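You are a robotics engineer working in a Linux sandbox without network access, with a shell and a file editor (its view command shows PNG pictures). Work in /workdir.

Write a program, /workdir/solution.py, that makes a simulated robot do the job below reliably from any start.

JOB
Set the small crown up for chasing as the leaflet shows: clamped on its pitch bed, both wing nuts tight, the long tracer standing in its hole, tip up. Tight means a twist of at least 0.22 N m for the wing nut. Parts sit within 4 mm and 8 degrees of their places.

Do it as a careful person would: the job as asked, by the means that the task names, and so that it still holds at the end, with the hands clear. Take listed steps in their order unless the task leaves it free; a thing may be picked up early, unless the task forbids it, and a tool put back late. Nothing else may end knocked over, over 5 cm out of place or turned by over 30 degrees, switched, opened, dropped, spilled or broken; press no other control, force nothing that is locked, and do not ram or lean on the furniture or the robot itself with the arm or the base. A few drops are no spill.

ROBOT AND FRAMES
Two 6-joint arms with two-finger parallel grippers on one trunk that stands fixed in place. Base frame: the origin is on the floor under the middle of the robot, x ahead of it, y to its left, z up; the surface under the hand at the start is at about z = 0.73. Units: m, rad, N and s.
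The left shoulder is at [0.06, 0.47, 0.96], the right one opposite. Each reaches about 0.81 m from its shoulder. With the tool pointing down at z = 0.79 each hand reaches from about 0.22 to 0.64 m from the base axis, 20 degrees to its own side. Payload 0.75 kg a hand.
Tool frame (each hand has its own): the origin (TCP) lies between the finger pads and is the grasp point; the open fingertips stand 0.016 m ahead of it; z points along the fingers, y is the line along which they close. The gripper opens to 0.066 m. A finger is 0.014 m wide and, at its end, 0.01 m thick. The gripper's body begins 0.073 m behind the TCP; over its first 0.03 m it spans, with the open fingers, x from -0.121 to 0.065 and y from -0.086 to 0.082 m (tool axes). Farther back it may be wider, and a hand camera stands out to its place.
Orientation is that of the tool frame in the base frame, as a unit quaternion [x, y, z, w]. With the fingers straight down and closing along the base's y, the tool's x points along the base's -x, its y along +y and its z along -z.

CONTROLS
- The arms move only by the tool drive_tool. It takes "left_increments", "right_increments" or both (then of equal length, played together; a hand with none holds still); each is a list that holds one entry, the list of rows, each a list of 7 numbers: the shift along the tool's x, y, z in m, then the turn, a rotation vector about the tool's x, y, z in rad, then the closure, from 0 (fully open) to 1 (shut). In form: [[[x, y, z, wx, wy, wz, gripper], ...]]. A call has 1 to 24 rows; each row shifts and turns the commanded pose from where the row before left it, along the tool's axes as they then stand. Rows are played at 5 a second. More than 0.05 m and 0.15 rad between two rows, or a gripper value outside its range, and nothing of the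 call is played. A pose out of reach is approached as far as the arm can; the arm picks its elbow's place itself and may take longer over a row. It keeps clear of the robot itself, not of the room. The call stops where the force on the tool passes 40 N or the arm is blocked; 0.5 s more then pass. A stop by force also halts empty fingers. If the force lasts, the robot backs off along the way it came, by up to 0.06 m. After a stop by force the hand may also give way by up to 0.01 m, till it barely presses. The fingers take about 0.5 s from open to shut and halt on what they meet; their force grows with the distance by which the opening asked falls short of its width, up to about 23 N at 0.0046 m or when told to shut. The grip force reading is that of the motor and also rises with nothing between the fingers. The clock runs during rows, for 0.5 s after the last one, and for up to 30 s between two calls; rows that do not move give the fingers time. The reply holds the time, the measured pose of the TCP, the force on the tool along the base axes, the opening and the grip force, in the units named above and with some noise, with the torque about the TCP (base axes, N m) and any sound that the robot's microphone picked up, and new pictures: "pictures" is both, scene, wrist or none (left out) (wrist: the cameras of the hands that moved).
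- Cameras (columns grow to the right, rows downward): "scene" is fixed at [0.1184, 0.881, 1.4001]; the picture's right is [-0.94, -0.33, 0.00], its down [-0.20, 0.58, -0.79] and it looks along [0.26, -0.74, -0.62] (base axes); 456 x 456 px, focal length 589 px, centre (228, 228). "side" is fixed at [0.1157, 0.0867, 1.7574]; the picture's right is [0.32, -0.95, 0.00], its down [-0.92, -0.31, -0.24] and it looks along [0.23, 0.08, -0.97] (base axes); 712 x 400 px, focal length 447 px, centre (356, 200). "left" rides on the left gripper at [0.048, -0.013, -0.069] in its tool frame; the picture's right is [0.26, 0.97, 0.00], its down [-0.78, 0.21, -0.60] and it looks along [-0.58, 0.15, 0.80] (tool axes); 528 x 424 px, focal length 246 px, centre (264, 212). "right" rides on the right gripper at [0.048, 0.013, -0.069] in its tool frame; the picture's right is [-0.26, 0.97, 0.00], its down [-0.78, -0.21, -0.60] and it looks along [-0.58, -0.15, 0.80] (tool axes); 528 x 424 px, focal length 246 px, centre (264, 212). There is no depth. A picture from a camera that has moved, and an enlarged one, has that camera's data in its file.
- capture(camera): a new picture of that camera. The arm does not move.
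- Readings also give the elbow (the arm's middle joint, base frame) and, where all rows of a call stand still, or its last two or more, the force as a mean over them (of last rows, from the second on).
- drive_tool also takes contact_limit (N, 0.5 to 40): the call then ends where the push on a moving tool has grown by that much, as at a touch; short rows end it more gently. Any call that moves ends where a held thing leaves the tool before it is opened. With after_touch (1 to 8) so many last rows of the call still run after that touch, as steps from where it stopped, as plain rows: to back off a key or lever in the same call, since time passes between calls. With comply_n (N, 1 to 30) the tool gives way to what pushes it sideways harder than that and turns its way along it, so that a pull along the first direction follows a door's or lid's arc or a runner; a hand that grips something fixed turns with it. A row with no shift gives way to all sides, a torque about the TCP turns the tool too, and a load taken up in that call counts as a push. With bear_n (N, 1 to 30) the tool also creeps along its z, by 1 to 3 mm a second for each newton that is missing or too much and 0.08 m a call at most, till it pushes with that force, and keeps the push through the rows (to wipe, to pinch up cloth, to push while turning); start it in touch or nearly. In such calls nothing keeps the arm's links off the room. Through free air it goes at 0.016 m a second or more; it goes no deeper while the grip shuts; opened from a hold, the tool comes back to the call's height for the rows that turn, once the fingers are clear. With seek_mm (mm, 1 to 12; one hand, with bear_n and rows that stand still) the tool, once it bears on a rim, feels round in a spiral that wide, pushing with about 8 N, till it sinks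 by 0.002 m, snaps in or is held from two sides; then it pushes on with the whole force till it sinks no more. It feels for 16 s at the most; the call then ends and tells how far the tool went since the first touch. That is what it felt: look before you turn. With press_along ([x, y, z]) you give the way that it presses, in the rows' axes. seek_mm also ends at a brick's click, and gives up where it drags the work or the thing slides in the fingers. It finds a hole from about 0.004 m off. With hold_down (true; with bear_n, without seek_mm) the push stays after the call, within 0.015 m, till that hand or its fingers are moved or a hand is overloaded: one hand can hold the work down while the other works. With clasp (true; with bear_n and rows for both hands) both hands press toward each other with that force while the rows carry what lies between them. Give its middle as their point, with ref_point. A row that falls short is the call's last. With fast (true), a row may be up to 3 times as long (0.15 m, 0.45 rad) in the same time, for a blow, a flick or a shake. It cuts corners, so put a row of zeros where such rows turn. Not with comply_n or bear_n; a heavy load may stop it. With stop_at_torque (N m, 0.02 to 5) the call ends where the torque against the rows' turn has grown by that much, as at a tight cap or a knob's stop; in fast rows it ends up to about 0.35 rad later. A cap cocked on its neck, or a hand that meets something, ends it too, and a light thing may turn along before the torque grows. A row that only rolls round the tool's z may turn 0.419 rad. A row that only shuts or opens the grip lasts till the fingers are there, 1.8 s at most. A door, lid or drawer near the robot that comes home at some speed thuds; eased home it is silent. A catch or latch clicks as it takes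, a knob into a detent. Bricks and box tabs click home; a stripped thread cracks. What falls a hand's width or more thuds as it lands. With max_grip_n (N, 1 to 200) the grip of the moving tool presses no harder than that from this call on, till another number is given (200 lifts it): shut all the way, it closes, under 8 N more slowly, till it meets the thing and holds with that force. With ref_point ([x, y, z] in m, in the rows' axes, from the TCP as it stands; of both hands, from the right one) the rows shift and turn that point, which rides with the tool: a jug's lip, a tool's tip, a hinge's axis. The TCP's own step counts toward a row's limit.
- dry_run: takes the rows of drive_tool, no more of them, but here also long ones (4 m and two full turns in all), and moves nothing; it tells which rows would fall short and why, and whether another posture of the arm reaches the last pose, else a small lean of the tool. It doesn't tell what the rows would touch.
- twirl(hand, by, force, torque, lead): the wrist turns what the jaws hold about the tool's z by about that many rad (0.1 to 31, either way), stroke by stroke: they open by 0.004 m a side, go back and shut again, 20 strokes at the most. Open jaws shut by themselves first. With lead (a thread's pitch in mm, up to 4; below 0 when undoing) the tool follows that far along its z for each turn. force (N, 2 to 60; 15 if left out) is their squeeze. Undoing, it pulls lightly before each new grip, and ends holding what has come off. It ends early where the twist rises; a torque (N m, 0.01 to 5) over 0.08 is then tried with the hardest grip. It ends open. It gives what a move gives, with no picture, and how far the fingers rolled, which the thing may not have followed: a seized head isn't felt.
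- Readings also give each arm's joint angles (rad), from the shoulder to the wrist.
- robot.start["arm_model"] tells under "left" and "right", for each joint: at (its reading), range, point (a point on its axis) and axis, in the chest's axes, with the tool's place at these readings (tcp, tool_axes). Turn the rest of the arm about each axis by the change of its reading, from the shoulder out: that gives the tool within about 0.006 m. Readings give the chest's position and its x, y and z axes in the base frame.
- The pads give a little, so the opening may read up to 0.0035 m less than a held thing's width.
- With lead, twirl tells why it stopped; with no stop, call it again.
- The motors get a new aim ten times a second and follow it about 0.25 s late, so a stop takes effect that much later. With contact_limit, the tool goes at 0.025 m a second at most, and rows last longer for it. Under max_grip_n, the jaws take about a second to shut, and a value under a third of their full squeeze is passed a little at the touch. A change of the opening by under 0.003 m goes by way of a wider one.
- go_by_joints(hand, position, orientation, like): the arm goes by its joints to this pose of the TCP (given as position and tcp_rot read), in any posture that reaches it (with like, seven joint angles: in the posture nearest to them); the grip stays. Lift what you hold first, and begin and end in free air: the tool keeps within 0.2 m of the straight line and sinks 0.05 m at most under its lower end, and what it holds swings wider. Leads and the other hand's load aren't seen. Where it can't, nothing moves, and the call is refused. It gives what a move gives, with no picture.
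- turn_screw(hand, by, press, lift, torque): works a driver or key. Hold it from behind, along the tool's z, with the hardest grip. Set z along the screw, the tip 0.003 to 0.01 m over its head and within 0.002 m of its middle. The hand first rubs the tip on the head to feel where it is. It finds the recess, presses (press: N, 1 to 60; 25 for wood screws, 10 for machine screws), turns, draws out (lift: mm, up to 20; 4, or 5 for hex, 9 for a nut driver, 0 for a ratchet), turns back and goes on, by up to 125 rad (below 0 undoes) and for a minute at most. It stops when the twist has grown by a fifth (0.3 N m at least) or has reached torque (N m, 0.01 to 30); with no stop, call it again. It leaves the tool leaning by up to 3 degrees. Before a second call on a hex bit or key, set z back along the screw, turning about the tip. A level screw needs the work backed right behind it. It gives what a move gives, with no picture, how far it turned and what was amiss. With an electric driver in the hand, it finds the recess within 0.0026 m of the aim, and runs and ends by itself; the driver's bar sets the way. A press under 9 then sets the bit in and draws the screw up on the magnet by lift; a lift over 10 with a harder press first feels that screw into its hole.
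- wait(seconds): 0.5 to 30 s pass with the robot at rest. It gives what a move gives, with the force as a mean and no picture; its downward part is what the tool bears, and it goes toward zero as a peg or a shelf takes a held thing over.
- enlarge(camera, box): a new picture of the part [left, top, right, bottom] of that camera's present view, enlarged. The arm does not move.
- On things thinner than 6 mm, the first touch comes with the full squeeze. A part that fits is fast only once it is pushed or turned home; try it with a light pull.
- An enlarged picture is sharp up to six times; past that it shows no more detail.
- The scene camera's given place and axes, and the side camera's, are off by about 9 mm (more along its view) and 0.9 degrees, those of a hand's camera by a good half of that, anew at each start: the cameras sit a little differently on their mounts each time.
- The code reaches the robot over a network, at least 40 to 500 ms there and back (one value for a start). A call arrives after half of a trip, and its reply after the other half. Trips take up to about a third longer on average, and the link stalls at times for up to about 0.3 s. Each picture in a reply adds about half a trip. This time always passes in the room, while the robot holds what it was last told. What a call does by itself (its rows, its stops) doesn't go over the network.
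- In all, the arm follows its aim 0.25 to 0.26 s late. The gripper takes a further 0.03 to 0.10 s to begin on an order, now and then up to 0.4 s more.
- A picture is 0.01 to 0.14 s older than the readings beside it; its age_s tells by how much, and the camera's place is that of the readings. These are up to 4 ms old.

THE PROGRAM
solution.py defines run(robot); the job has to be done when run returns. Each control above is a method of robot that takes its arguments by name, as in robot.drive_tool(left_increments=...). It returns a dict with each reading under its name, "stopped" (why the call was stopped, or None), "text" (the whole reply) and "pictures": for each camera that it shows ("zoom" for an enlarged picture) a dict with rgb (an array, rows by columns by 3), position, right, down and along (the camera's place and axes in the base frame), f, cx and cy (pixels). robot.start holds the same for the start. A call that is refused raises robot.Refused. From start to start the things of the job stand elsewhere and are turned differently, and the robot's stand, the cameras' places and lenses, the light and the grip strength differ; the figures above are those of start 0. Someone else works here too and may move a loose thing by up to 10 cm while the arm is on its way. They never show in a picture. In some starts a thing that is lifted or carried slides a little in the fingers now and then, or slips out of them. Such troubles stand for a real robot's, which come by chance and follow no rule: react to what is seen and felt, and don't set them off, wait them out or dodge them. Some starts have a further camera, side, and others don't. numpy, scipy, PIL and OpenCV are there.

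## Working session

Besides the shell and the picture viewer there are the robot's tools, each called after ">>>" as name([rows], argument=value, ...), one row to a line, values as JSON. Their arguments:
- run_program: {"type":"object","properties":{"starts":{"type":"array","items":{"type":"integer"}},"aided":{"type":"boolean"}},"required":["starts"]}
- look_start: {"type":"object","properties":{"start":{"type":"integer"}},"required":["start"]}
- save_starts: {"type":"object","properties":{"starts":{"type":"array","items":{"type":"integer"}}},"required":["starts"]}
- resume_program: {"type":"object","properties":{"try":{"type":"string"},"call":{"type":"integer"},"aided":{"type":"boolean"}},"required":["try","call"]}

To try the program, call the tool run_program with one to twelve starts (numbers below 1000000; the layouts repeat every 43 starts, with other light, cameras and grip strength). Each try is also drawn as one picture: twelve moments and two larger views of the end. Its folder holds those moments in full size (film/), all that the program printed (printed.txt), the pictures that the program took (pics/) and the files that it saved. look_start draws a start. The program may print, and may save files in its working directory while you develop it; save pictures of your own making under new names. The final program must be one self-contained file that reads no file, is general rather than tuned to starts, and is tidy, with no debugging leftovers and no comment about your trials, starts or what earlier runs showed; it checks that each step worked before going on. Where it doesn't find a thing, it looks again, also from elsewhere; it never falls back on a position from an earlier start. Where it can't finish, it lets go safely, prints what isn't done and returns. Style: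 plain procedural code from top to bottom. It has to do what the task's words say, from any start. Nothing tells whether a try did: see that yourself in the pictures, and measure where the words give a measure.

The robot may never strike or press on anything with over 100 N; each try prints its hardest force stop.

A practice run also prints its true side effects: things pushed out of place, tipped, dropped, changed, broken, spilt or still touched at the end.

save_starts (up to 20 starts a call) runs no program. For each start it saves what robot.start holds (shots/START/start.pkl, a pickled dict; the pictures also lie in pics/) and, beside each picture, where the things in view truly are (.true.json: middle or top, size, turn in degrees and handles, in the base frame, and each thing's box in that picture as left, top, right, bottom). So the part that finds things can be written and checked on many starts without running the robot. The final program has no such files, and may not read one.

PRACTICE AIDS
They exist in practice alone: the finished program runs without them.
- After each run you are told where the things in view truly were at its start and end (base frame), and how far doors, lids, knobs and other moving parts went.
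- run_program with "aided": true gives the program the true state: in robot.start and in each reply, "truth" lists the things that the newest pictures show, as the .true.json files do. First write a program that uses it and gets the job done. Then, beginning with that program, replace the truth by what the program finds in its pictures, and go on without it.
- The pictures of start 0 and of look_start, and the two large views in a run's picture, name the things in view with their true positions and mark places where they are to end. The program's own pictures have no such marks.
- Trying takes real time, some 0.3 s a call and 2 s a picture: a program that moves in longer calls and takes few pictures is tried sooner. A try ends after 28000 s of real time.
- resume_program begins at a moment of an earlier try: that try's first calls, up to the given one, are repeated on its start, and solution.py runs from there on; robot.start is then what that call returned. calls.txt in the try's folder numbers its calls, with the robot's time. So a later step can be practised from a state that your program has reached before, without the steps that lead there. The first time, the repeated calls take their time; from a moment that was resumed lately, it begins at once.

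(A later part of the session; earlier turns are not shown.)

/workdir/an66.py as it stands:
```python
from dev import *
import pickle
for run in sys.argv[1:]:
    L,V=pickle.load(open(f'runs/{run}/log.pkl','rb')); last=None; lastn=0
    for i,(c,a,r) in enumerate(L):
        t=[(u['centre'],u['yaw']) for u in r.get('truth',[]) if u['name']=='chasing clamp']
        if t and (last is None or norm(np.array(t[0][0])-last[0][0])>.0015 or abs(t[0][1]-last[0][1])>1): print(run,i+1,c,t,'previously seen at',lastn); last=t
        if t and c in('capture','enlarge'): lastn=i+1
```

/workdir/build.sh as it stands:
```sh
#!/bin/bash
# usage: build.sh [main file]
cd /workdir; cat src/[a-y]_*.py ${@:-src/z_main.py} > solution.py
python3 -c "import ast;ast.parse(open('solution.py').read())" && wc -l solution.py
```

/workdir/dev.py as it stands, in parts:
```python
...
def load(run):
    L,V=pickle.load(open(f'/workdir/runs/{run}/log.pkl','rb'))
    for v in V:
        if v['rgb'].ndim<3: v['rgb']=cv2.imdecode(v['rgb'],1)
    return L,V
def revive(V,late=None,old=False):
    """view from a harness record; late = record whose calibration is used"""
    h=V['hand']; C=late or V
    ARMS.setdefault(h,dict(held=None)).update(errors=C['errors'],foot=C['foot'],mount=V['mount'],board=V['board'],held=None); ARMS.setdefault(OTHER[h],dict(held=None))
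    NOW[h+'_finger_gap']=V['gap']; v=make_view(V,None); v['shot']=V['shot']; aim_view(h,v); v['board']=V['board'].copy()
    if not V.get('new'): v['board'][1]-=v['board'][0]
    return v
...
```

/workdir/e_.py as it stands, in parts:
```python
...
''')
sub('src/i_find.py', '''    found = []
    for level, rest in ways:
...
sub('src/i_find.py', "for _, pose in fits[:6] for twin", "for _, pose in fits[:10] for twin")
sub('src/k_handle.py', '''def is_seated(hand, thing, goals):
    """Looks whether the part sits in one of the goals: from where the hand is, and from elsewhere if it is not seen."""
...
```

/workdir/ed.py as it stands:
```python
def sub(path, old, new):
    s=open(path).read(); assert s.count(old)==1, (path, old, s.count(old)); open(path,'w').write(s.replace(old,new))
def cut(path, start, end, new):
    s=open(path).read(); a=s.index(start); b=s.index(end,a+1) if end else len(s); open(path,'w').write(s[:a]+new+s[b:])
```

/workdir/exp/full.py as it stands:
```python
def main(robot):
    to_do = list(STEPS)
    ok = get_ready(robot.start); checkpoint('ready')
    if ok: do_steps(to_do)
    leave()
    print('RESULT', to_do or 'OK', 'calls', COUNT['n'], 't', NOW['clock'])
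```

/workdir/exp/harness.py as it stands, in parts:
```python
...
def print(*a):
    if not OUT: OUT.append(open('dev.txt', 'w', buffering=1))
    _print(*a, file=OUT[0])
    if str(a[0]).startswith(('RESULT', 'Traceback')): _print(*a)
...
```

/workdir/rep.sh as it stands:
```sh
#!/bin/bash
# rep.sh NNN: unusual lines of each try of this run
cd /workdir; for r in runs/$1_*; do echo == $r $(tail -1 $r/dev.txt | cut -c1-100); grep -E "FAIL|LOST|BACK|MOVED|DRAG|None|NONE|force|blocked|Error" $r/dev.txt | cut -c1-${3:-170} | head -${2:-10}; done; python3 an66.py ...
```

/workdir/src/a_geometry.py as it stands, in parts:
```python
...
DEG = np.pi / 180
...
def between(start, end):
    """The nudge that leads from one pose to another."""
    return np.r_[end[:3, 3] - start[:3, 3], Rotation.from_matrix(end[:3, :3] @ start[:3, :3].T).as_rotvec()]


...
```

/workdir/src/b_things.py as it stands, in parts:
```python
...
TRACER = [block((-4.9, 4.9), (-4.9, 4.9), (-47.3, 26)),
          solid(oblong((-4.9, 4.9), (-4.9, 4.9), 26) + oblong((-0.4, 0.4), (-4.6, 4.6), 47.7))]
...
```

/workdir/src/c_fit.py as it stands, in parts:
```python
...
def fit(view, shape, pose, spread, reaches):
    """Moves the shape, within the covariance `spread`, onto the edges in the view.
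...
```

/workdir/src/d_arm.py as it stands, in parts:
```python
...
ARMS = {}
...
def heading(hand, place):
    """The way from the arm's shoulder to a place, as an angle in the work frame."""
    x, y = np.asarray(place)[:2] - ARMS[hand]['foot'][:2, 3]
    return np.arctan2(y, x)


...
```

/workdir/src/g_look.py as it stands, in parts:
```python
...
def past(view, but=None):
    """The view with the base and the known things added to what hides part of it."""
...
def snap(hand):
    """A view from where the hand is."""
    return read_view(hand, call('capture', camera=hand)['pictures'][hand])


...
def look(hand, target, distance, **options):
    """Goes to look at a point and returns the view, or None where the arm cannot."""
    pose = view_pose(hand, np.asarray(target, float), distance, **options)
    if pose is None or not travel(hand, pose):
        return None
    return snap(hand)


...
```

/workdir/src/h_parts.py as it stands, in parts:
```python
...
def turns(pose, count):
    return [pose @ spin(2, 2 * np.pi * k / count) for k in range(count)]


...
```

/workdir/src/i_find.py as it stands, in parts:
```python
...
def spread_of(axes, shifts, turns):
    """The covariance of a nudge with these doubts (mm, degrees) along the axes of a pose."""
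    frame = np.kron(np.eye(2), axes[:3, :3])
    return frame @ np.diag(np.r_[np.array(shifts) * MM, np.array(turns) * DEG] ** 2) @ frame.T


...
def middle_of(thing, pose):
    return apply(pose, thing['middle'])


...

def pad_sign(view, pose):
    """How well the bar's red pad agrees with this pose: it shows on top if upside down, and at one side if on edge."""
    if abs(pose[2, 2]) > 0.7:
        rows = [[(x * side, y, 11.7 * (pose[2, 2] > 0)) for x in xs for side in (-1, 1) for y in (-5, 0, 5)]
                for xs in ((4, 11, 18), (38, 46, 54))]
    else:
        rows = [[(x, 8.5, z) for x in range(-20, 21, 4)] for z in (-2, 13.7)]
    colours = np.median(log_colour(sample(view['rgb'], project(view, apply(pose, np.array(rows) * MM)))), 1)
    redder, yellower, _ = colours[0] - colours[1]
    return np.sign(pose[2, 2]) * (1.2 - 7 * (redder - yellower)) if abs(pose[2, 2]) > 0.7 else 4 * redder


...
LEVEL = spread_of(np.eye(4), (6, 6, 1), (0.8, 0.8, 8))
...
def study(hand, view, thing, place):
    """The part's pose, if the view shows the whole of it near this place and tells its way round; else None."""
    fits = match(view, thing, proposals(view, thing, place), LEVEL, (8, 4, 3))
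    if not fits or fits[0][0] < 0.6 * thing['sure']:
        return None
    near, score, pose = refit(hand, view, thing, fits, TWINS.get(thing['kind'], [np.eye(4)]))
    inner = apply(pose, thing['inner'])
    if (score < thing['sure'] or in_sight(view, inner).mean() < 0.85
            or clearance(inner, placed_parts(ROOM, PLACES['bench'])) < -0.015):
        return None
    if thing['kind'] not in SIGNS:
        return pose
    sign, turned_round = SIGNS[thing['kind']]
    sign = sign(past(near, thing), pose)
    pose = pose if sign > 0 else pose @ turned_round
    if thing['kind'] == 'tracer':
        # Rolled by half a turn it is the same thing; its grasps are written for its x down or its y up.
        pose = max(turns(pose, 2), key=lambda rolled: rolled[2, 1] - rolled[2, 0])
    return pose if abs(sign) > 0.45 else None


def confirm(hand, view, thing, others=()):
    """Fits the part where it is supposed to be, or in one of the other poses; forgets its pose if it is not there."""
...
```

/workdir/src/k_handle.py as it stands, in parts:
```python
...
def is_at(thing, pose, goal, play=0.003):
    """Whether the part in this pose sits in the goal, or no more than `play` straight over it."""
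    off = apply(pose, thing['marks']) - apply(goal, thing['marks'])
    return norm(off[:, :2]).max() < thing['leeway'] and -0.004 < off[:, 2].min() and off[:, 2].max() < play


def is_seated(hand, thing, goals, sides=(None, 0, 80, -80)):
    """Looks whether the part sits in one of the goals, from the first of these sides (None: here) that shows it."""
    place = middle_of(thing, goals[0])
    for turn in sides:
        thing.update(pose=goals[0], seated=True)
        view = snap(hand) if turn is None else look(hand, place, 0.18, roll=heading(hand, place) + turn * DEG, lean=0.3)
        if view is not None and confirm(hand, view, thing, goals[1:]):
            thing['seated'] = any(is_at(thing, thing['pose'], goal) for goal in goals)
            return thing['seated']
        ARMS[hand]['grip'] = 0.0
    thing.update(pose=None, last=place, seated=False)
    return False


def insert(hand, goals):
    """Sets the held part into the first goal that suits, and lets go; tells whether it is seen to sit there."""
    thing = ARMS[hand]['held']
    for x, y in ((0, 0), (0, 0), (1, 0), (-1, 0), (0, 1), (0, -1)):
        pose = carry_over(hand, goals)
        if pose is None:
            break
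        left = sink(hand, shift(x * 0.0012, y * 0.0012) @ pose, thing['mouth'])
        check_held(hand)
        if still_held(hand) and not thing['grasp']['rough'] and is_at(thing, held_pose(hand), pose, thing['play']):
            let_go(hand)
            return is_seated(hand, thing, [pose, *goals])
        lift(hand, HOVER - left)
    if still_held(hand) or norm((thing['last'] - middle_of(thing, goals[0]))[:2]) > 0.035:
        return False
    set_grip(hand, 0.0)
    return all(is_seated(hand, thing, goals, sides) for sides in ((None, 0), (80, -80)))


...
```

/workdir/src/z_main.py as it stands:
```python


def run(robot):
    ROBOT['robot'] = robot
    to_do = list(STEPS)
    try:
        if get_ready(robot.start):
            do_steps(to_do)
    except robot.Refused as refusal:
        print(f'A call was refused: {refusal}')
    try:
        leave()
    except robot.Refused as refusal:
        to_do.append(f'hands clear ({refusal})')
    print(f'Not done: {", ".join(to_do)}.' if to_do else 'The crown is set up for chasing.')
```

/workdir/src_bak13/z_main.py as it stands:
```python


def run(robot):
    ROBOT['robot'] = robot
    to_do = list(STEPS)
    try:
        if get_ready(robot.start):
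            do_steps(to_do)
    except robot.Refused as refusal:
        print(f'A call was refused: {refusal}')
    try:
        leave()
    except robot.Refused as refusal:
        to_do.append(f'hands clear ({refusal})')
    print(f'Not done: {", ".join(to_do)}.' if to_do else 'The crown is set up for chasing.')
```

View /workdir/pics/m.png

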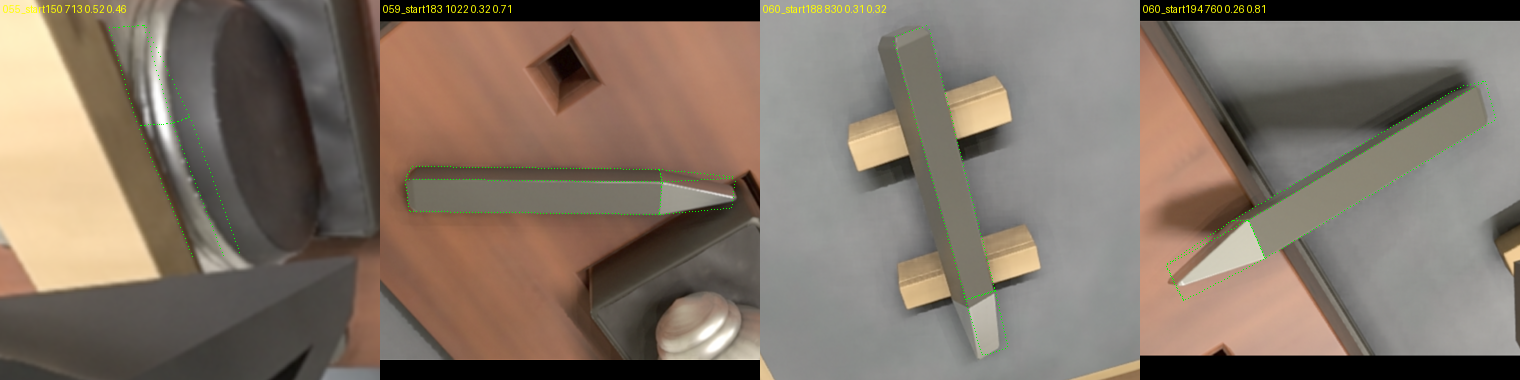

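```bash
cd /workdir; python3 - <<'E'
from ed import *
sub('src/i_find.py','''def pad_sign(view, pose):''','''def tip_rolled(view, pose):
    """The tracer's pose with the edge of its tip turned as the view shows it.

    Rolled by half a turn it is the same thing; its grasps are written for its x down or its y up.
    """
    poses = [fit(view, TRACER, rolled, LEVEL, (12, 6, 4, 3))[0] for rolled in turns(pose, 4)[:2]]
    pose = max(poses, key=lambda at: fit(view, TRACER[1:], at, spread_of(at, (0.5, 0.5, 3), (2, 2, 2)), (12, 6, 3))[1])
    return max(turns(pose, 2), key=lambda rolled: rolled[2, 1] - rolled[2, 0])


def pad_sign(view, pose):''')
sub('src/i_find.py','''        # Rolled by half a turn it is the same thing; its grasps are written for its x down or its y up.
        pose = max(turns(pose, 2), key=lambda rolled: rolled[2, 1] - rolled[2, 0])
''','''        pose = tip_rolled(past(near, thing), pose)
''')
cut('src/k_handle.py','def is_seated(','def insert(','''def is_seated(hand, thing, goals, sides=(None, 0, 80, -80)):
    """Looks from these sides (None: from here) till one shows the part in one of the goals, or two show it amiss."""
    place, amiss = middle_of(thing, goals[0]), []
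    for turn in sides:
        thing.update(pose=goals[0], seated=True)
        view = snap(hand) if turn is None else look(hand, place, 0.18, roll=heading(hand, place) + turn * DEG, lean=0.3)
        if view is not None and confirm(hand, view, thing, goals[1:]):
            if any(is_at(thing, thing['pose'], goal) for goal in goals):
                return True
            amiss.append(thing['pose'])
            if len(amiss) == 2:
                break
        ARMS[hand]['grip'] = 0.0
    thing.update(pose=amiss[-1] if amiss else None, last=place, seated=False)
    return False


''')
E
awk 'length>120{print FILENAME": "FNR}' src/*.py
cat > an90.py <<'E'
from dev import *
D=pickle.load(open('tr.pkl','rb')); bad=[]; d=[]
for k,r,n,v,p in D:
    if k!='study': continue
    w=revive(v)
    for q0 in turns(p,4)[:2]:
        q=tip_rolled(w,q0)
        if q[2,0]>-.7: bad.append((r,n))
        else: d.append(between(p,q)*[1e3,1e3,1e3,57,57,57])
print(bad, np.percentile(np.abs(d),[50,90,100],axis=0))
E
OMP_NUM_THREADS=1 timeout 570 python3 an90.py; cat src/l_nuts.py
```

```text
[('055_start150', 713), ('059_start183', 1022), ('059_start183', 1022), ('060_start188', 830), ('060_start194', 760), ('060_start194', 760)] [[0.033 0.017 0.14  0.193 0.173 0.036]
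 [0.155 0.086 0.414 0.39  0.398 0.11 ]
 [2.646 3.418 1.24  0.643 1.57  1.117]]


# ---------------------------------------------------------------- turning the wing nuts

# The fingers stand as a loose cage on both sides of the wings, and the wrist sweeps these round half a turn a stroke.
CAGE, AJAR, WIDE, STROKE_END, CAGE_POINT = 0.023, 0.033, 0.056, 2.9, (0, 0, 0.011)
OVER_NUT, NUT_STARTED, NUT_HOME, TIGHT = 0.035, 0.1225, 0.1146, 0.36


def twist(hand):
    """The torque against a clockwise turn of the wrist, its own friction included."""
    return -np.array(NOW[hand + '_torque']) @ read_tool(hand)[:3, 2]


def wrist_angle(hand):
    return SIDE[hand] * read_angles(hand)[5]


def turning_pose(hand, nut_pose):
    """The pose, as upright as the arm allows and square to the wings, from which a stroke begins; None if too far."""
    place = nut_pose[:3, 3]
    for lean in np.arange(0, 23, 2) * DEG:
        tips = max(place[2] + 0.008, 0.1225 + 0.006 * np.sin(lean))
        pose = shift(*place[:2], tips + 0.005) @ spin(2, heading(hand, place)) @ spin(1, -lean) @ DOWN
        pose = pose @ shift(z=-CAGE_POINT[2])
        angles = angles_for(hand, pose)
        if in_range(angles) and angles[2] > 0.62 and in_range(angles_for(hand, pose @ shift(z=-OVER_NUT))):
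            wings, angle = nut_pose[:3, 0] @ pose[:3, :2], SIDE[hand] * angles[5]
            return pose @ spin(2, (angle + np.arctan2(wings[1], wings[0]) + 2.6) % np.pi - 2.6 - angle)
    return None


def see_nut(hand, nut, stud):
    """Finds the nut's height and the way of its wings; tells whether it is still upright on its stud."""
    view = snap(hand)
    starts = [shift(*stud, nut['pose'][2, 3]) @ spin(2, angle * DEG) for angle in range(0, 180, 15)]
    fits = match(view, nut, starts, spread_of(np.eye(4), (1, 1, 1.5), (1.5, 1.5, 10)), (16, 8, 4, 3))
    score, pose = fits[0]
    if score > 0.8 * nut['sure'] and norm(pose[:2, 3] - stud) < 0.003:
        nut['pose'] = shift(*stud, pose[2, 3]) @ spin(2, np.arctan2(pose[1, 0], pose[0, 0]))
    return score > 0.8 * nut['sure'] and norm(pose[:2, 3] - stud) < 0.003


def stroke(hand, nut):
    """Sinks over the wings, sweeps them round and rises again; returns the twist that they resisted with."""
    pose = turning_pose(hand, nut['pose'])
    ARMS[hand]['grip'] = grip_for(AJAR)
    roll(hand, SIDE[hand] * angles_for(hand, pose)[5])
    slide(hand, shift(z=0.01) @ pose, 0.008, rest=1)
    lower(hand, pose, CAGE_POINT)
    ARMS[hand]['grip'] = grip_for(CAGE)
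    relax(hand)
    if tool(hand)[2, 3] > pose[2, 3] + 0.004:
        lower(hand, pose, CAGE_POINT)
    roll(hand, wrist_angle(hand) + 0.35)
    free = twist(hand)
    roll(hand, STROKE_END, 0.17 if nut['pose'][2, 3] > NUT_HOME + 0.0012 else 0.09, stop_at_torque=0.18)
    resisted = twist(hand) - free
    for _ in range(8):
        if resisted < TIGHT and wrist_angle(hand) < STROKE_END - 0.1:
            play(hand, [ARMS[hand]['aim'] @ spin(2, 0.08)], rest=1)
            resisted = max(resisted, twist(hand) - free)
    if resisted > 0.15:
        roll(hand, wrist_angle(hand) - 0.15)
    ARMS[hand]['grip'] = grip_for(AJAR)
    rise(hand, 0.024)
    ARMS[hand]['grip'] = grip_for(WIDE)
    roll(hand, max(wrist_angle(hand) - 3.9, -2.6))
    return resisted


def tighten(hand, nut, stud):
    """Turns the nut down its stud till it is tight; tells whether it is."""
    park(OTHER[hand])
    ARMS[hand]['grip'] = grip_for(WIDE)
    pose = turning_pose(hand, nut['pose'])
    if pose is None or not travel(hand, pose @ shift(z=-OVER_NUT)):
        return False
    resisted = 0.0
    for _ in range(25):
        if not see_nut(hand, nut, stud) or turning_pose(hand, nut['pose']) is None:
            break
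        if resisted >= TIGHT:
            return abs(nut['pose'][2, 3] - NUT_HOME) < 0.0025
        resisted = stroke(hand, nut)
    return False


def retighten(hand, nut, stud):
    """Tightens the nut, with a look at the clamp after each try that fails; tells whether it is tight."""
    for _ in range(3):
        if tighten(hand, nut, stud):
            return True
        check_clamp(hand)
    return False


def fasten(stud):
    """Puts a loose nut on this stud and tightens it; returns the hand, the nut and the stud, or None."""
    goals = turns(shift(*stud, NUT_STARTED), 24)
    hands = [hand for hand in HANDS if turning_pose(hand, shift(*stud, NUT_HOME)) is not None]
    loose = [thing for thing in THINGS.values() if thing['kind'] == 'nut' and not thing['seated']]
    if not hands:
        return None
    find(loose)
    nut = min(loose, key=lambda nut: np.inf if nut['pose'] is None else norm(nut['pose'][:2, 3] - stud))
    for _ in range(4):
        hand = seat(nut, goals, hands)
        if hand is None:
            return None
        if retighten(hand, nut, stud):
            return hand, nut, stud
        if nut['pose'][2, 3] < NUT_STARTED - 0.002:
            return None
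        nut['seated'] = False
    return None
```

```bash
cd /workdir; cp -r src src_bak14; ./build.sh exp/harness.py exp/aid.py exp/full.py
```

```text
2248 solution.py
```

>>> run_program(starts=[1012,1013,1014,1015,1016,1017,1018,1019,1020,1021,1022,1023], aided=true)

```text
start 1012: the program ran to its end; ended at 1110 s after 693 calls; force stops 0; side effects: none; picture: runs/062_start1012/film.png
truly, at the start (base frame, m): pitch bed middle [0.447, 0.125, 0.76], turned -38.0 degrees; small pitch-filled crown middle [0.327, 0.147, 0.78], turned 0.0 degrees; clamp bar middle [0.362, -0.449, 0.752], turned -97.0 degrees; long tracer middle [0.5, -0.383, 0.764], turned -90.0 degrees; wing nut middle [0.382, -0.245, 0.756], turned 176.0 degrees; wing nut middle [0.582, -0.383, 0.756], turned -101.0 degrees; chasing clamp middle [0.367, -0.098, 0.807], turned -90.0 degrees; grey work board middle [0.402, -0.098, 0.747], turned -90.0 degrees; leaflet middle [0.717, -0.139, 0.863], turned -89.0 degrees; blue name plate middle [0.367, 0.405, 0.766], turned -90.0 degrees; red name plate middle [0.415, 0.405, 0.766], turned -90.0 degrees
truly, at the end (base frame, m): pitch bed middle [0.367, -0.074, 0.784], turned -90.0 degrees; small pitch-filled crown middle [0.367, -0.08, 0.815], turned -1.0 degrees; clamp bar middle [0.366, -0.052, 0.852], turned 90.0 degrees; long tracer middle [0.366, -0.183, 0.803], turned 91.0 degrees; wing nut middle [0.435, -0.052, 0.871], turned 78.0 degrees; wing nut middle [0.299, -0.052, 0.871], turned 152.0 degrees; blue name plate middle [0.367, 0.405, 0.766], turned -90.0 degrees; red name plate middle [0.415, 0.405, 0.766], turned -90.0 degrees; yellow name plate middle [0.463, 0.405, 0.766], turned -90.0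 degrees; plate block middle [0.415, 0.405, 0.74], turned -90.0 degrees; divider middle [0.615, 0.422, 0.768], turned -90.0 degrees; divider middle [0.615, 0.378, 0.768], turned -90.0 degrees; slotted block middle [0.615, 0.4, 0.74], turned -90.0 degrees; chasing clamp middle [0.367, -0.098, 0.807], turned -90.0 degrees
RESULT OK calls 693 t 1110.3

start 1013: the program ran to its end; ended at 1327 s after 771 calls; force stops 0; side effects: none; picture: runs/062_start1013/film.png
truly, at the start (base frame, m): pitch bed middle [0.609, 0.286, 0.76], turned 164.0 degrees; small pitch-filled crown middle [0.427, 0.347, 0.78], turned 0.0 degrees; clamp bar middle [0.495, -0.137, 0.752], turned -80.0 degrees; long tracer middle [0.6, -0.183, 0.764], turned -90.0 degrees; wing nut middle [0.652, -0.241, 0.756], turned -40.0 degrees; wing nut middle [0.396, -0.208, 0.756], turned 26.0 degrees; chasing clamp middle [0.467, 0.102, 0.807], turned -90.0 degrees; grey work board middle [0.502, 0.102, 0.747], turned -90.0 degrees
truly, at the end (base frame, m): pitch bed middle [0.467, 0.127, 0.784], turned -90.0 degrees; small pitch-filled crown middle [0.467, 0.121, 0.815], turned 0.0 degrees; clamp bar middle [0.466, 0.148, 0.852], turned -90.0 degrees; long tracer middle [0.466, 0.018, 0.803], turned -90.0 degrees; wing nut middle [0.399, 0.148, 0.871], turned -27.0 degrees; wing nut middle [0.535, 0.148, 0.871], turned -161.0 degrees; blue name plate middle [0.467, 0.605, 0.766], turned -90.0 degrees; red name plate middle [0.515, 0.605, 0.766], turned -90.0 degrees; plate block middle [0.515, 0.605, 0.74], turned -90.0 degrees; yellow name plate middle [0.563, 0.605, 0.766], turned -90.0 degrees
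RESULT OK calls 771 t 1326.5

start 1014: the program ran to its end; ended at 1576 s after 828 calls; force stops 0; side effects: none; picture: runs/062_start1014/film.png
truly, at the start (base frame, m): pitch bed middle [0.535, 0.238, 0.76], turned -151.0 degrees; small pitch-filled crown middle [0.377, 0.197, 0.78], turned 0.0 degrees; clamp bar middle [0.545, -0.161, 0.752], turned 1.0 degrees; long tracer middle [0.55, -0.333, 0.764], turned -90.0 degrees; wing nut middle [0.313, -0.219, 0.756], turned -90.0 degrees; wing nut middle [0.379, -0.446, 0.738], turned -3.0 degrees; chasing clamp middle [0.417, -0.048, 0.807], turned -90.0 degrees; grey work board middle [0.452, -0.048, 0.747], turned -90.0 degrees; blue name plate middle [0.417, 0.455, 0.766], turned -90.0 degrees; red name plate middle [0.465, 0.455, 0.766], turned -90.0 degrees; yellow name plate middle [0.513, 0.455, 0.766], turned -90.0 degrees; plate block middle [0.465, 0.455, 0.74], turned -90.0 degrees; leaflet middle [0.769, -0.039, 0.863], turned -87.0 degrees; divider middle [0.665, 0.428, 0.768], turned -90.0 degrees
truly, at the end (base frame, m): pitch bed middle [0.418, -0.023, 0.784], turned -90.0 degrees; small pitch-filled crown middle [0.418, -0.029, 0.815], turned 0.0 degrees; clamp bar middle [0.417, -0.002, 0.852], turned -90.0 degrees; long tracer middle [0.418, -0.132, 0.803], turned -90.0 degrees; wing nut middle [0.485, -0.002, 0.871], turned -74.0 degrees; wing nut middle [0.349, -0.002, 0.871], turned 161.0 degrees; blue name plate middle [0.417, 0.455, 0.766], turned -90.0 degrees; red name plate middle [0.465, 0.455, 0.766], turned -90.0 degrees; yellow name plate middle [0.513, 0.455, 0.766], turned -90.0 degrees; plate block middle [0.465, 0.455, 0.74], turned -90.0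 degrees; blue checked cloth middle [0.504, 0.631, 0.747]; divider middle [0.665, 0.428, 0.768], turned -90.0 degrees
RESULT OK calls 828 t 1576.2

start 1015: the program ran to its end; ended at 1196 s after 760 calls; force stops 0; side effects: none; picture: runs/062_start1015/film.png
truly, at the start (base frame, m): pitch bed middle [0.448, 0.238, 0.76], turned 21.0 degrees; small pitch-filled crown middle [0.327, 0.247, 0.78], turned 0.0 degrees; clamp bar middle [0.529, -0.093, 0.752], turned 30.0 degrees; long tracer middle [0.5, -0.283, 0.764], turned -90.0 degrees; wing nut middle [0.415, -0.242, 0.756], turned -62.0 degrees; wing nut middle [0.276, -0.296, 0.756], turned 175.0 degrees; chasing clamp middle [0.367, 0.002, 0.807], turned -90.0 degrees; grey work board middle [0.402, 0.002, 0.747], turned -90.0 degrees; blue name plate middle [0.367, 0.505, 0.766], turned -90.0 degrees
truly, at the end (base frame, m): pitch bed middle [0.368, 0.027, 0.784], turned -90.0 degrees; small pitch-filled crown middle [0.367, 0.021, 0.815], turned -1.0 degrees; clamp bar middle [0.368, 0.048, 0.852], turned 90.0 degrees; long tracer middle [0.367, -0.082, 0.803], turned -89.0 degrees; wing nut middle [0.435, 0.048, 0.871], turned 98.0 degrees; wing nut middle [0.299, 0.048, 0.871], turned 6.0 degrees; blue name plate middle [0.367, 0.505, 0.766], turned -90.0 degrees; red name plate middle [0.415, 0.505, 0.766], turned -90.0 degrees; yellow name plate middle [0.463, 0.505, 0.766], turned -90.0 degrees; plate block middle [0.415, 0.505, 0.74], turned -90.0 degrees; divider middle [0.615, 0.478, 0.768], turned -90.0 degrees; blue checked cloth middle [0.454, 0.681, 0.747]; divider middle [0.615, 0.522, 0.768], turned -90.0 degrees; slotted block middle [0.615, 0.5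, 0.74], turned -90.0 degrees
RESULT OK calls 760 t 1195.8

start 1016: the program ran to its end; ended at 1190 s after 833 calls; force stops 0; side effects: none; picture: runs/062_start1016/film.png
truly, at the start (base frame, m): pitch bed middle [0.431, 0.237, 0.76], turned 178.0 degrees; small pitch-filled crown middle [0.327, 0.247, 0.78], turned 0.0 degrees; clamp bar middle [0.342, -0.259, 0.752], turned 57.0 degrees; long tracer middle [0.5, -0.283, 0.764], turned -90.0 degrees; wing nut middle [0.539, -0.247, 0.756], turned 176.0 degrees; wing nut middle [0.498, -0.113, 0.756], turned -74.0 degrees; chasing clamp middle [0.367, 0.002, 0.807], turned -90.0 degrees; grey work board middle [0.402, 0.002, 0.747], turned -90.0 degrees; leaflet middle [0.709, -0.094, 0.863], turned -88.0 degrees
truly, at the end (base frame, m): pitch bed middle [0.368, 0.027, 0.784], turned -90.0 degrees; small pitch-filled crown middle [0.368, 0.021, 0.815], turned -179.0 degrees; clamp bar middle [0.368, 0.049, 0.852], turned -90.0 degrees; long tracer middle [0.367, -0.083, 0.803], turned -90.0 degrees; wing nut middle [0.299, 0.048, 0.871], turned -80.0 degrees; wing nut middle [0.435, 0.048, 0.871], turned -61.0 degrees; blue name plate middle [0.367, 0.505, 0.766], turned -90.0 degrees; red name plate middle [0.415, 0.505, 0.766], turned -90.0 degrees; yellow name plate middle [0.463, 0.505, 0.766], turned -90.0 degrees; plate block middle [0.415, 0.505, 0.74], turned -90.0 degrees; divider middle [0.615, 0.478, 0.768], turned -90.0 degrees; blue checked cloth middle [0.454, 0.681, 0.747]; divider middle [0.615, 0.522, 0.768], turned -90.0 degrees; slotted block middle [0.615, 0.5, 0.74], turned -90.0 degrees
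RESULT OK calls 833 t 1189.7

start 1017: the program ran to its end; ended at 1116 s after 708 calls; force stops 0; side effects: none; picture: runs/062_start1017/film.png
truly, at the start (base frame, m): pitch bed middle [0.491, 0.314, 0.76], turned -125.0 degrees; small pitch-filled crown middle [0.327, 0.247, 0.78], turned 0.0 degrees; clamp bar middle [0.497, -0.231, 0.752], turned 101.0 degrees; long tracer middle [0.5, -0.283, 0.764], turned -90.0 degrees; wing nut middle [0.413, -0.302, 0.756], turned -14.0 degrees; wing nut middle [0.335, -0.152, 0.756], turned 168.0 degrees; chasing clamp middle [0.367, 0.002, 0.807], turned -90.0 degrees; grey work board middle [0.402, 0.002, 0.747], turned -90.0 degrees; leaflet middle [0.709, -0.079, 0.863], turned -88.0 degrees
truly, at the end (base frame, m): pitch bed middle [0.367, 0.026, 0.784], turned -90.0 degrees; small pitch-filled crown middle [0.367, 0.021, 0.815], turned -1.0 degrees; clamp bar middle [0.367, 0.048, 0.852], turned -90.0 degrees; long tracer middle [0.367, -0.083, 0.803], turned -89.0 degrees; wing nut middle [0.299, 0.048, 0.871], turned -20.0 degrees; wing nut middle [0.435, 0.048, 0.871], turned 126.0 degrees; blue name plate middle [0.367, 0.505, 0.766], turned -90.0 degrees; red name plate middle [0.415, 0.505, 0.766], turned -90.0 degrees; yellow name plate middle [0.463, 0.505, 0.766], turned -90.0 degrees; plate block middle [0.415, 0.505, 0.74], turned -90.0 degrees; divider middle [0.615, 0.478, 0.768], turned -90.0 degrees; blue checked cloth middle [0.454, 0.681, 0.747]; divider middle [0.615, 0.522, 0.768], turned -90.0 degrees; slotted block middle [0.615, 0.5, 0.74], turned -90.0 degrees
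RESULT OK calls 708 t 1116.0

start 1018: the program ran to its end; ended at 1128 s after 725 calls; force stops 0; side effects: none; picture: runs/062_start1018/film.png
truly, at the start (base frame, m): pitch bed middle [0.471, 0.37, 0.76], turned -165.0 degrees; small pitch-filled crown middle [0.327, 0.297, 0.78], turned 0.0 degrees; clamp bar middle [0.387, -0.138, 0.761], turned -90.0 degrees; long tracer middle [0.5, -0.233, 0.764], turned -90.0 degrees; wing nut middle [0.457, -0.198, 0.756], turned -27.0 degrees; wing nut middle [0.281, -0.265, 0.756], turned -171.0 degrees; chasing clamp middle [0.367, 0.052, 0.807], turned -90.0 degrees; grey work board middle [0.402, 0.052, 0.747], turned -90.0 degrees; leaflet middle [0.719, -0.022, 0.863], turned -93.0 degrees
truly, at the end (base frame, m): pitch bed middle [0.367, 0.077, 0.784], turned -90.0 degrees; small pitch-filled crown middle [0.367, 0.071, 0.815], turned -1.0 degrees; clamp bar middle [0.367, 0.098, 0.852], turned 90.0 degrees; long tracer middle [0.367, -0.032, 0.803], turned -90.0 degrees; wing nut middle [0.435, 0.098, 0.871], turned 156.0 degrees; wing nut middle [0.299, 0.098, 0.871], turned -46.0 degrees; blue name plate middle [0.367, 0.555, 0.766], turned -90.0 degrees; red name plate middle [0.415, 0.555, 0.766], turned -90.0 degrees; yellow name plate middle [0.463, 0.555, 0.766], turned -90.0 degrees; plate block middle [0.415, 0.555, 0.74], turned -90.0 degrees; divider middle [0.615, 0.528, 0.768], turned -90.0 degrees; divider middle [0.615, 0.572, 0.768], turned -90.0 degrees; slotted block middle [0.615, 0.55, 0.74], turned -90.0 degrees; blue checked cloth middle [0.454, 0.731, 0.747]
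RESULT OK calls 725 t 1128.2

start 1019: the program ran to its end; ended at 1092 s after 729 calls; force stops 0; side effects: none; picture: runs/062_start1019/film.png
truly, at the start (base frame, m): pitch bed middle [0.478, 0.303, 0.76], turned -89.0 degrees; small pitch-filled crown middle [0.377, 0.197, 0.78], turned 0.0 degrees; clamp bar middle [0.437, -0.238, 0.761], turned -90.0 degrees; long tracer middle [0.55, -0.333, 0.764], turned -90.0 degrees; wing nut middle [0.297, -0.274, 0.756], turned -34.0 degrees; wing nut middle [0.322, -0.332, 0.756], turned -61.0 degrees; chasing clamp middle [0.417, -0.048, 0.807], turned -90.0 degrees; grey work board middle [0.452, -0.048, 0.747], turned -90.0 degrees
truly, at the end (base frame, m): pitch bed middle [0.418, -0.023, 0.784], turned -90.0 degrees; small pitch-filled crown middle [0.417, -0.027, 0.815], turned 0.0 degrees; clamp bar middle [0.417, -0.002, 0.852], turned -90.0 degrees; long tracer middle [0.417, -0.133, 0.803], turned -89.0 degrees; wing nut middle [0.485, -0.002, 0.871], turned 121.0 degrees; wing nut middle [0.349, -0.002, 0.871], turned -21.0 degrees; blue name plate middle [0.417, 0.455, 0.766], turned -90.0 degrees; red name plate middle [0.465, 0.455, 0.766], turned -90.0 degrees; yellow name plate middle [0.513, 0.455, 0.766], turned -90.0 degrees; plate block middle [0.465, 0.455, 0.74], turned -90.0 degrees; divider middle [0.665, 0.428, 0.768], turned -90.0 degrees
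RESULT OK calls 729 t 1092.3

start 1020: the program ran to its end; ended at 1289 s after 774 calls; force stops 0; side effects: none; picture: runs/062_start1020/film.png
truly, at the start (base frame, m): pitch bed middle [0.597, 0.35, 0.76], turned 94.0 degrees; small pitch-filled crown middle [0.377, 0.347, 0.78], turned 0.0 degrees; clamp bar middle [0.406, -0.148, 0.752], turned 98.0 degrees; long tracer middle [0.55, -0.183, 0.764], turned -90.0 degrees; wing nut middle [0.393, -0.232, 0.756], turned 144.0 degrees; wing nut middle [0.287, -0.04, 0.756], turned -91.0 degrees; chasing clamp middle [0.417, 0.102, 0.807], turned -90.0 degrees; grey work board middle [0.452, 0.102, 0.747], turned -90.0 degrees; leaflet middle [0.76, 0.236, 0.863], turned -92.0 degrees; blue name plate middle [0.417, 0.605, 0.766], turned -90.0 degrees; red name plate middle [0.465, 0.605, 0.766], turned -90.0 degrees; yellow name plate middle [0.513, 0.605, 0.766], turned -90.0 degrees; plate block middle [0.465, 0.605, 0.74], turned -90.0 degrees
truly, at the end (base frame, m): pitch bed middle [0.417, 0.126, 0.784], turned -90.0 degrees; small pitch-filled crown middle [0.416, 0.121, 0.815], turned -1.0 degrees; clamp bar middle [0.416, 0.149, 0.852], turned -90.0 degrees; long tracer middle [0.417, 0.017, 0.803], turned -89.0 degrees; wing nut middle [0.349, 0.148, 0.871], turned 158.0 degrees; wing nut middle [0.485, 0.148, 0.871], turned 156.0 degrees; blue name plate middle [0.417, 0.605, 0.766], turned -90.0 degrees; red name plate middle [0.465, 0.605, 0.766], turned -90.0 degrees; yellow name plate middle [0.513, 0.605, 0.766], turned -90.0 degrees; plate block middle [0.465, 0.605, 0.74], turned -90.0 degrees; chasing clamp middle [0.417, 0.102, 0.807], turned -90.0 degrees
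RESULT OK calls 774 t 1289.0

start 1021: the program ran to its end; ended at 1251 s after 812 calls; force stops 0; side effects: none; picture: runs/062_start1021/film.png
truly, at the start (base frame, m): pitch bed middle [0.546, 0.18, 0.76], turned -36.0 degrees; small pitch-filled crown middle [0.377, 0.197, 0.78], turned 0.0 degrees; clamp bar middle [0.546, -0.292, 0.752], turned -98.0 degrees; long tracer middle [0.55, -0.333, 0.764], turned -90.0 degrees; wing nut middle [0.37, -0.37, 0.756], turned -56.0 degrees; wing nut middle [0.564, -0.141, 0.756], turned -57.0 degrees; chasing clamp middle [0.417, -0.048, 0.807], turned -90.0 degrees; grey work board middle [0.452, -0.048, 0.747], turned -90.0 degrees; leaflet middle [0.753, -0.008, 0.863], turned -89.0 degrees
truly, at the end (base frame, m): pitch bed middle [0.418, -0.024, 0.784], turned -90.0 degrees; small pitch-filled crown middle [0.417, -0.028, 0.815], turned -1.0 degrees; clamp bar middle [0.417, -0.002, 0.852], turned 90.0 degrees; long tracer middle [0.417, -0.133, 0.803], turned -90.0 degrees; wing nut middle [0.349, -0.002, 0.871], turned -20.0 degrees; wing nut middle [0.485, -0.002, 0.871], turned -133.0 degrees; blue name plate middle [0.417, 0.455, 0.766], turned -90.0 degrees; red name plate middle [0.465, 0.455, 0.766], turned -90.0 degrees; plate block middle [0.465, 0.455, 0.74], turned -90.0 degrees; yellow name plate middle [0.513, 0.455, 0.766], turned -90.0 degrees; divider middle [0.665, 0.428, 0.768], turned -90.0 degrees; divider middle [0.665, 0.472, 0.768], turned -90.0 degrees
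RESULT OK calls 812 t 1251.4

start 1022: the program ran to its end; ended at 1184 s after 737 calls; force stops 0; side effects: none; picture: runs/062_start1022/film.png
truly, at the start (base frame, m): pitch bed middle [0.527, 0.053, 0.76], turned 136.0 degrees; small pitch-filled crown middle [0.327, 0.197, 0.78], turned 0.0 degrees; clamp bar middle [0.522, -0.169, 0.752], turned 23.0 degrees; long tracer middle [0.5, -0.333, 0.764], turned -90.0 degrees; wing nut middle [0.399, -0.261, 0.756], turned 81.0 degrees; wing nut middle [0.509, -0.414, 0.756], turned 15.0 degrees; chasing clamp middle [0.367, -0.048, 0.807], turned -90.0 degrees; grey work board middle [0.402, -0.048, 0.747], turned -90.0 degrees
truly, at the end (base frame, m): pitch bed middle [0.368, -0.023, 0.784], turned -90.0 degrees; small pitch-filled crown middle [0.367, -0.029, 0.815], turned -1.0 degrees; clamp bar middle [0.367, -0.002, 0.852], turned -90.0 degrees; long tracer middle [0.367, -0.133, 0.803], turned 91.0 degrees; wing nut middle [0.435, -0.002, 0.871], turned -101.0 degrees; wing nut middle [0.299, -0.002, 0.871], turned -20.0 degrees; blue name plate middle [0.367, 0.455, 0.766], turned -90.0 degrees; red name plate middle [0.415, 0.455, 0.766], turned -90.0 degrees; yellow name plate middle [0.463, 0.455, 0.766], turned -90.0 degrees; plate block middle [0.415, 0.455, 0.74], turned -90.0 degrees; blue checked cloth middle [0.454, 0.631, 0.747]; divider middle [0.615, 0.428, 0.768], turned -90.0 degrees; divider middle [0.615, 0.472, 0.768], turned -90.0 degrees; slotted block middle [0.615, 0.45, 0.74], turned -90.0 degrees
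RESULT OK calls 737 t 1184.0

start 1023: the program ran to its end; ended at 1055 s after 704 calls; force stops 0; side effects: none; picture: runs/062_start1023/film.png
truly, at the start (base frame, m): pitch bed middle [0.479, 0.186, 0.76], turned -84.0 degrees; small pitch-filled crown middle [0.327, 0.147, 0.78], turned 0.0 degrees; clamp bar middle [0.382, -0.365, 0.756], turned 150.0 degrees; long tracer middle [0.5, -0.383, 0.764], turned -90.0 degrees; wing nut middle [0.471, -0.484, 0.738], turned 7.0 degrees; wing nut middle [0.519, -0.32, 0.756], turned -4.0 degrees; chasing clamp middle [0.367, -0.098, 0.807], turned -90.0 degrees; grey work board middle [0.402, -0.098, 0.747], turned -90.0 degrees; leaflet middle [0.713, -0.107, 0.863], turned -87.0 degrees
truly, at the end (base frame, m): pitch bed middle [0.367, -0.074, 0.784], turned -90.0 degrees; small pitch-filled crown middle [0.367, -0.079, 0.815], turned 177.0 degrees; clamp bar middle [0.367, -0.051, 0.852], turned -90.0 degrees; long tracer middle [0.366, -0.183, 0.803], turned 91.0 degrees; wing nut middle [0.299, -0.052, 0.871], turned 155.0 degrees; wing nut middle [0.435, -0.052, 0.871], turned 154.0 degrees; blue name plate middle [0.367, 0.405, 0.766], turned -90.0 degrees; red name plate middle [0.415, 0.405, 0.766], turned -90.0 degrees; yellow name plate middle [0.463, 0.405, 0.766], turned -90.0 degrees; plate block middle [0.415, 0.405, 0.74], turned -90.0 degrees; blue checked cloth middle [0.454, 0.581, 0.747]; divider middle [0.615, 0.422, 0.768], turned -90.0 degrees; divider middle [0.615, 0.378, 0.768], turned -90.0 degrees; slotted block middle [0.615, 0.4, 0.74], turned -90.0 degrees; chasing clamp middle [0.367, -0.098, 0.807], turned -90.0 degrees
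RESULT OK calls 704 t 1055.0
```

```bash
cd /workdir; ./rep.sh 062 10 150
```

```text
== runs/062_start1012 RESULT OK calls 693 t 1110.3
== runs/062_start1013 RESULT OK calls 771 t 1326.5
== runs/062_start1014 RESULT OK calls 828 t 1576.2
#470  TAKE FAILED nut 0.0531
== runs/062_start1015 RESULT OK calls 760 t 1195.8
== runs/062_start1016 RESULT OK calls 833 t 1189.7
#655  TRAVEL FAILED right [-45.7   0.2 280.7] [ 1.  -1.7 23.8] [ 1.07  0.75  0.54 -0.03  1.82  0.6 ] 
#655   LOST tracer [ -12. -142.   15.]
#704  put_down BACK
#737  put_down BACK
== runs/062_start1017 RESULT OK calls 708 t 1116.0
#205  confirm nut FAIL s0.01 moved [-3.7 -6.   0.1] [-0.1 -0.1 -2.8] T[ -83 -178   11] y175.0 t0
#205  TAKE FAILED nut 0.057
#232  put_down BACK
== runs/062_start1018 RESULT OK calls 725 t 1128.2
== runs/062_start1019 RESULT OK calls 729 t 1092.3
== runs/062_start1020 RESULT OK calls 774 t 1289.0
#98  confirm bed FAIL s0.18 moved [1.5 5.8 2.8] [ 8.9  0.6 -2.1] T[ 90 257  15] y95.0 t0
#98  TAKE FAILED bed 0.066
#101  study bed s0.70 NONE [ 98. 263.  15.] T[ 90 257  15] y95.0 t0
== runs/062_start1021 RESULT OK calls 812 t 1251.4
#199 plan bar None 3.8s
#209 plan bar None 3.6s
#224  DRAG bar True [ 130. -244.    6.] [-130.   11.    0.]
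#242  TAKE FAILED bar 0.0347
#282   LOST bar [ -91. -211.   15.]
#282  TAKE FAILED bar 0.0
== runs/062_start1022 RESULT OK calls 737 t 1184.0
#141   LOST crown [-42. 246.  15.]
#141  TAKE FAILED crown 0.0
#245   LOST other nut [  32. -215.   15.]
#245  TAKE FAILED other nut 0.0
== runs/062_start1023 RESULT OK calls 704 t 1055.0
#52  study bar s0.76 NONE [  17. -268.    7.] T[  15 -267   11] y150.0 t7
#410   LOST nut [ 101. -388.   15.]
#410  TAKE FAILED nut 0.0
#417  confirm nut FAIL s0.01 moved [-2.1  0.5 -0.1] [ 0.1 -0.  -1.2] T[  47 -421   -4] y-4.0 t0
#417  TAKE FAILED nut 0.057
```

```bash
cd /workdir; grep -E "crown" runs/062_start1016/dev.txt | cut -c1-150;  sed -n '/^#6[4-9][0-9] /,$p' runs/062_start1016/dev.txt | cut -c1-175; ls runs/062_start1016/film | tail -4
```

```text
#48  study crown s0.64 [-39.6 244.9  34.8] [ 13.5  89.4 103.8] T[ 0.4 -0.1 -0.2] y0.0 t90
#96 plan crown ('left', 'g6 w57 l11>10', '[ 0.  19.8 70.2] [-90.  90.   0.]', True, 3.9) 0.2s
#99  confirm crown True s0.54 moved [-1.1  1.   0.3] [-0.2  0.  -0.1] T[0.3 0.8 0.1] y0.0 t90
#130  confirm crown True s0.57 moved [ 1.2 -0.3  0.2] [ 0.1 -0.   0.5] T[0.2 0.5 0.4] y-179.0 t90
#130 SEAT crown left t 278.9
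CK crown call 130
#642  confirm tracer True s0.61 moved [-0.2 -0.6  0.6] [ 0.7 -0.4  0.3] T[0.7 0.5 0.5] y30.0 t90
#650   lower 7 [-0.7 -0.7 -0.3] [ 0.4 -0.2  0.5] F [-1.5, -4.4, 3.7]
#654   held True s0.58 moved [-1.6 -0.6  0.1] [-1.6 -2.2  0.7] gap 0.0091 at [ -31.2 -270.2   49.9] [-119.8   87.     1.7] T[-0.3 -1.   1.9] y31.0 t90
  [655 drive_tool] STOP stopped in row 11 (right hand): the held thing left the tool; the commanded pose is now the measured one
#655  TRAVEL FAILED right [-45.7   0.2 280.7] [ 1.  -1.7 23.8] [ 1.07  0.75  0.54 -0.03  1.82  0.6 ] 
#655  check_clamp False [([0.367, 0.002, 0.807], -90.0)]
#655   LOST tracer [ -12. -142.   15.]
#659  study tracer s0.56 [   2.9 -199.6    7.1] [-6.1 88.1 95.5] T[-0.1  0.6  2.1] y12.0 t90
#659 plan tracer ('right', 'g51 w9 l2>0', '[ -30.  -270.     4.9] [-120.   90.    0.]', False, 15.1) 2.0s
#662  confirm tracer True s0.77 moved [ 0.1 -0.4 -1.3] [-0.4  2.5 -0.3] T[0.1 0.2 0.8] y12.0 t90
#671   lower 8 [0.3 0.1 0.8] [0.3 0.3 0.2] F [-2.5, -2.0, 4.5]
#674   held True s0.78 moved [-0.2 -1.   0.2] [-2.6 -0.8  0.5] gap 0.0092 at [  -0.1 -202.7   47.1] [ 47.   89.2 148.5] T[-1.1  0.5  0.1] y12.0 t90
#674  put_down 
#676   held True s0.80 moved [-0.  -0.   0.6] [ 0.1 -0.9 -0.1] gap 0.0092 at [ -29.3 -269.    50. ] [173.2  89.3 -66.8] T[-0.4  0.1 -0. ] y30.0 t91
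#685   lower 8 [-0.7  0.1  0.7] [ 0.3 -0.1  0.1] F [-0.1, 1.2, 5.1]
#687 plan tracer ('right', 'g43 w9 l50>40', '[  0.  -85.   58.3] [  0.   0. 180.]', True, 9.8) 2.6s
#690  confirm tracer True s0.59 moved [-0.2  0.3  0.7] [ 0.6 -0.2  0.3] T[ 0.7 -0.5  0.6] y30.0 t90
#698   lower 7 [-0.2 -0.1 -0.6] [ 0.1  0.2 -0.2] F [-2.4, -5.9, 3.6]
#702   held True s0.56 moved [-1.  -0.7 -0.1] [-1.8 -1.8  1.1] gap 0.0088 at [ -30.2 -268.3   49.5] [-111.2   86.8    9.4] T[ 0.7 -0.1  1.5] y30.0 t90
#704  check_clamp False [([0.367, 0.002, 0.807], -90.0)]
#704  put_down BACK
#707   held True s0.53 moved [0.1 0.  0.1] [ 0.1 -0.1  0.1] gap 0.0088 at [ -29.8 -267.9   52.1] [-49.5  89.5  70.7] T[ 0.1 -0.7  1.1] y29.0 t88
#718   lower 10 [ 1.  -0.2  1. ] [ 1.1 -0.   0.4] F [-3.5, -3.5, 12.2]
#720 plan tracer ('right', 'g43 w9 l50>40', '[  0.  -85.   58.3] [  0.   0. 180.]', True, 12.5) 2.2s
#723  confirm tracer True s0.59 moved [0.8 1.1 0.1] [ 0.1 -0.  -0.4] T[1.5 0.6 0.7] y30.0 t90
#731   lower 7 [-0.   0.6  0.5] [ 0.3 -0.2  0.3] F [-1.8, -5.4, 3.8]
#735   held True s0.59 moved [-1.3 -0.6  0.1] [-1.  -2.4  0.4] gap 0.0089 at [ -28.8 -267.9   50.1] [-131.7   87.6  -10.9] T[ 0.1 -0.7  1.1] y30.0 t90
#737  check_clamp False [([0.367, 0.002, 0.807], -90.0)]
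#737  put_down BACK
#740   held True s0.60 moved [ 0.4 -0.   1.6] [-0.2  0.4  0.1] gap 0.0089 at [ -27.4 -267.1   48.7] [-45.7  88.6  74.1] T[ 0.5 -1.   1.7] y29.0 t87
#751   lower 10 [0.4 0.3 2.3] [-0.5 -0.1 -0.1] F [-0.9, -0.5, 6.3]
#753 plan tracer ('right', 'g24 w9 l4>5', '[ -90.  -240.     4.9] [30. 90.  0.]', False, 14.2) 1.8s
#757  confirm tracer True s0.68 moved [ 1.6  2.  -0.2] [ 0.9 -2.1 -0.7] T[2.1 0.5 0.5] y29.0 t90
#765   lower 7 [-0.7 -0.5  0.2] [-0.1  0.5 -0.1] F [0.6, -0.6, 1.6]
#769   held True s0.62 moved [-0.9 -1.1 -0.8] [-1.3  1.   0.5] gap 0.0091 at [ -30.3 -267.4   49.1] [-153.3   89.1  -34.9] T[1.6 0.8 1.1] y29.0 t90
#769  put_down 
#772   held True s0.74 moved [-2.1 -0.2  1.8] [-1.6  1.4 -0.1] gap 0.0091 at [ -88.5 -242.5   48.1] [144.2  88.1 113.8] T[ 1.7 -1.6 -1. ] y-120.0 t91
#781   lower 8 [-0.4 -0.6  0.8] [-0.2  0.1  0.3] F [-1.5, -4.5, 3.2]
#783 plan tracer ('right', 'g64 w9 l40>50', '[  0.  -85.   58.3] [0. 0. 0.]', True, 10.7) 1.6s
#786  confirm tracer True s0.66 moved [-1.7  1.9 -1. ] [-2.2  0.1  1. ] T[ 0.5 -0.2 -1.1] y-119.0 t90
#794   lower 7 [1.3 0.4 0.6] [-0.  -0.3 -0.1] F [-4.6, -2.8, 4.0]
#798   held True s0.80 moved [ 0.  -0.7 -0.1] [-1.9 -1.3 -0.8] gap 0.0091 at [ -91.7 -238.1   47.1] [  4.4  87.7 -24.9] T[ 0.4 -0.2 -0.9] y-119.0 t90
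#802   sight right False [0. 0. 0. 0. 0. 0.]
#803   held True s0.63 moved [ 1.2 -0.1  1.1] [1.3 1.8 1.6] gap 0.0091 at [ -2.4 -87.1  99.6] [ 0.2  2.1 -2.4] T[ 0.6 -1.1  0.8] y-92.0 t3
#805  check_clamp False [([0.367, 0.002, 0.807], -90.0)]
#807   sight right False [0. 0. 0. 0. 0. 0.]
#808   held True s0.62 moved [ 1.2 -0.   0.6] [0.8 0.1 0.6] gap 0.0091 at [  0.8 -83.2 102. ] [ 0.6  0.2 -1.9] T[ 0.8 -1.2  0.2] y-91.0 t1
#826   lower 17 [3.4 0.4 1.6] [ 0.2 -0.2 -0.3] F [0.1, 0.5, 6.6]
#828   held True s0.58 moved [ 2.5  0.3 -2.9] [1.8 5.1 1.3] gap 0.0091 at [ -0.6 -84.6  58.8] [-0.1  4.8 -2.7] T[-2.6 -0.6  0. ] y-90.0 t2
#832  confirm tracer True s0.57 moved [-1.1  0.5  0.5] [ 0.4  0.2 -1.1] T[-1.1  0.5  1. ] y-90.0 t0
#832 SEAT tracer right t 1184.0
CK tracer call 832
RESULT OK calls 833 t 1189.7
08_744s.png
09_869s.png
10_1016s.png
11_1190s.png
```

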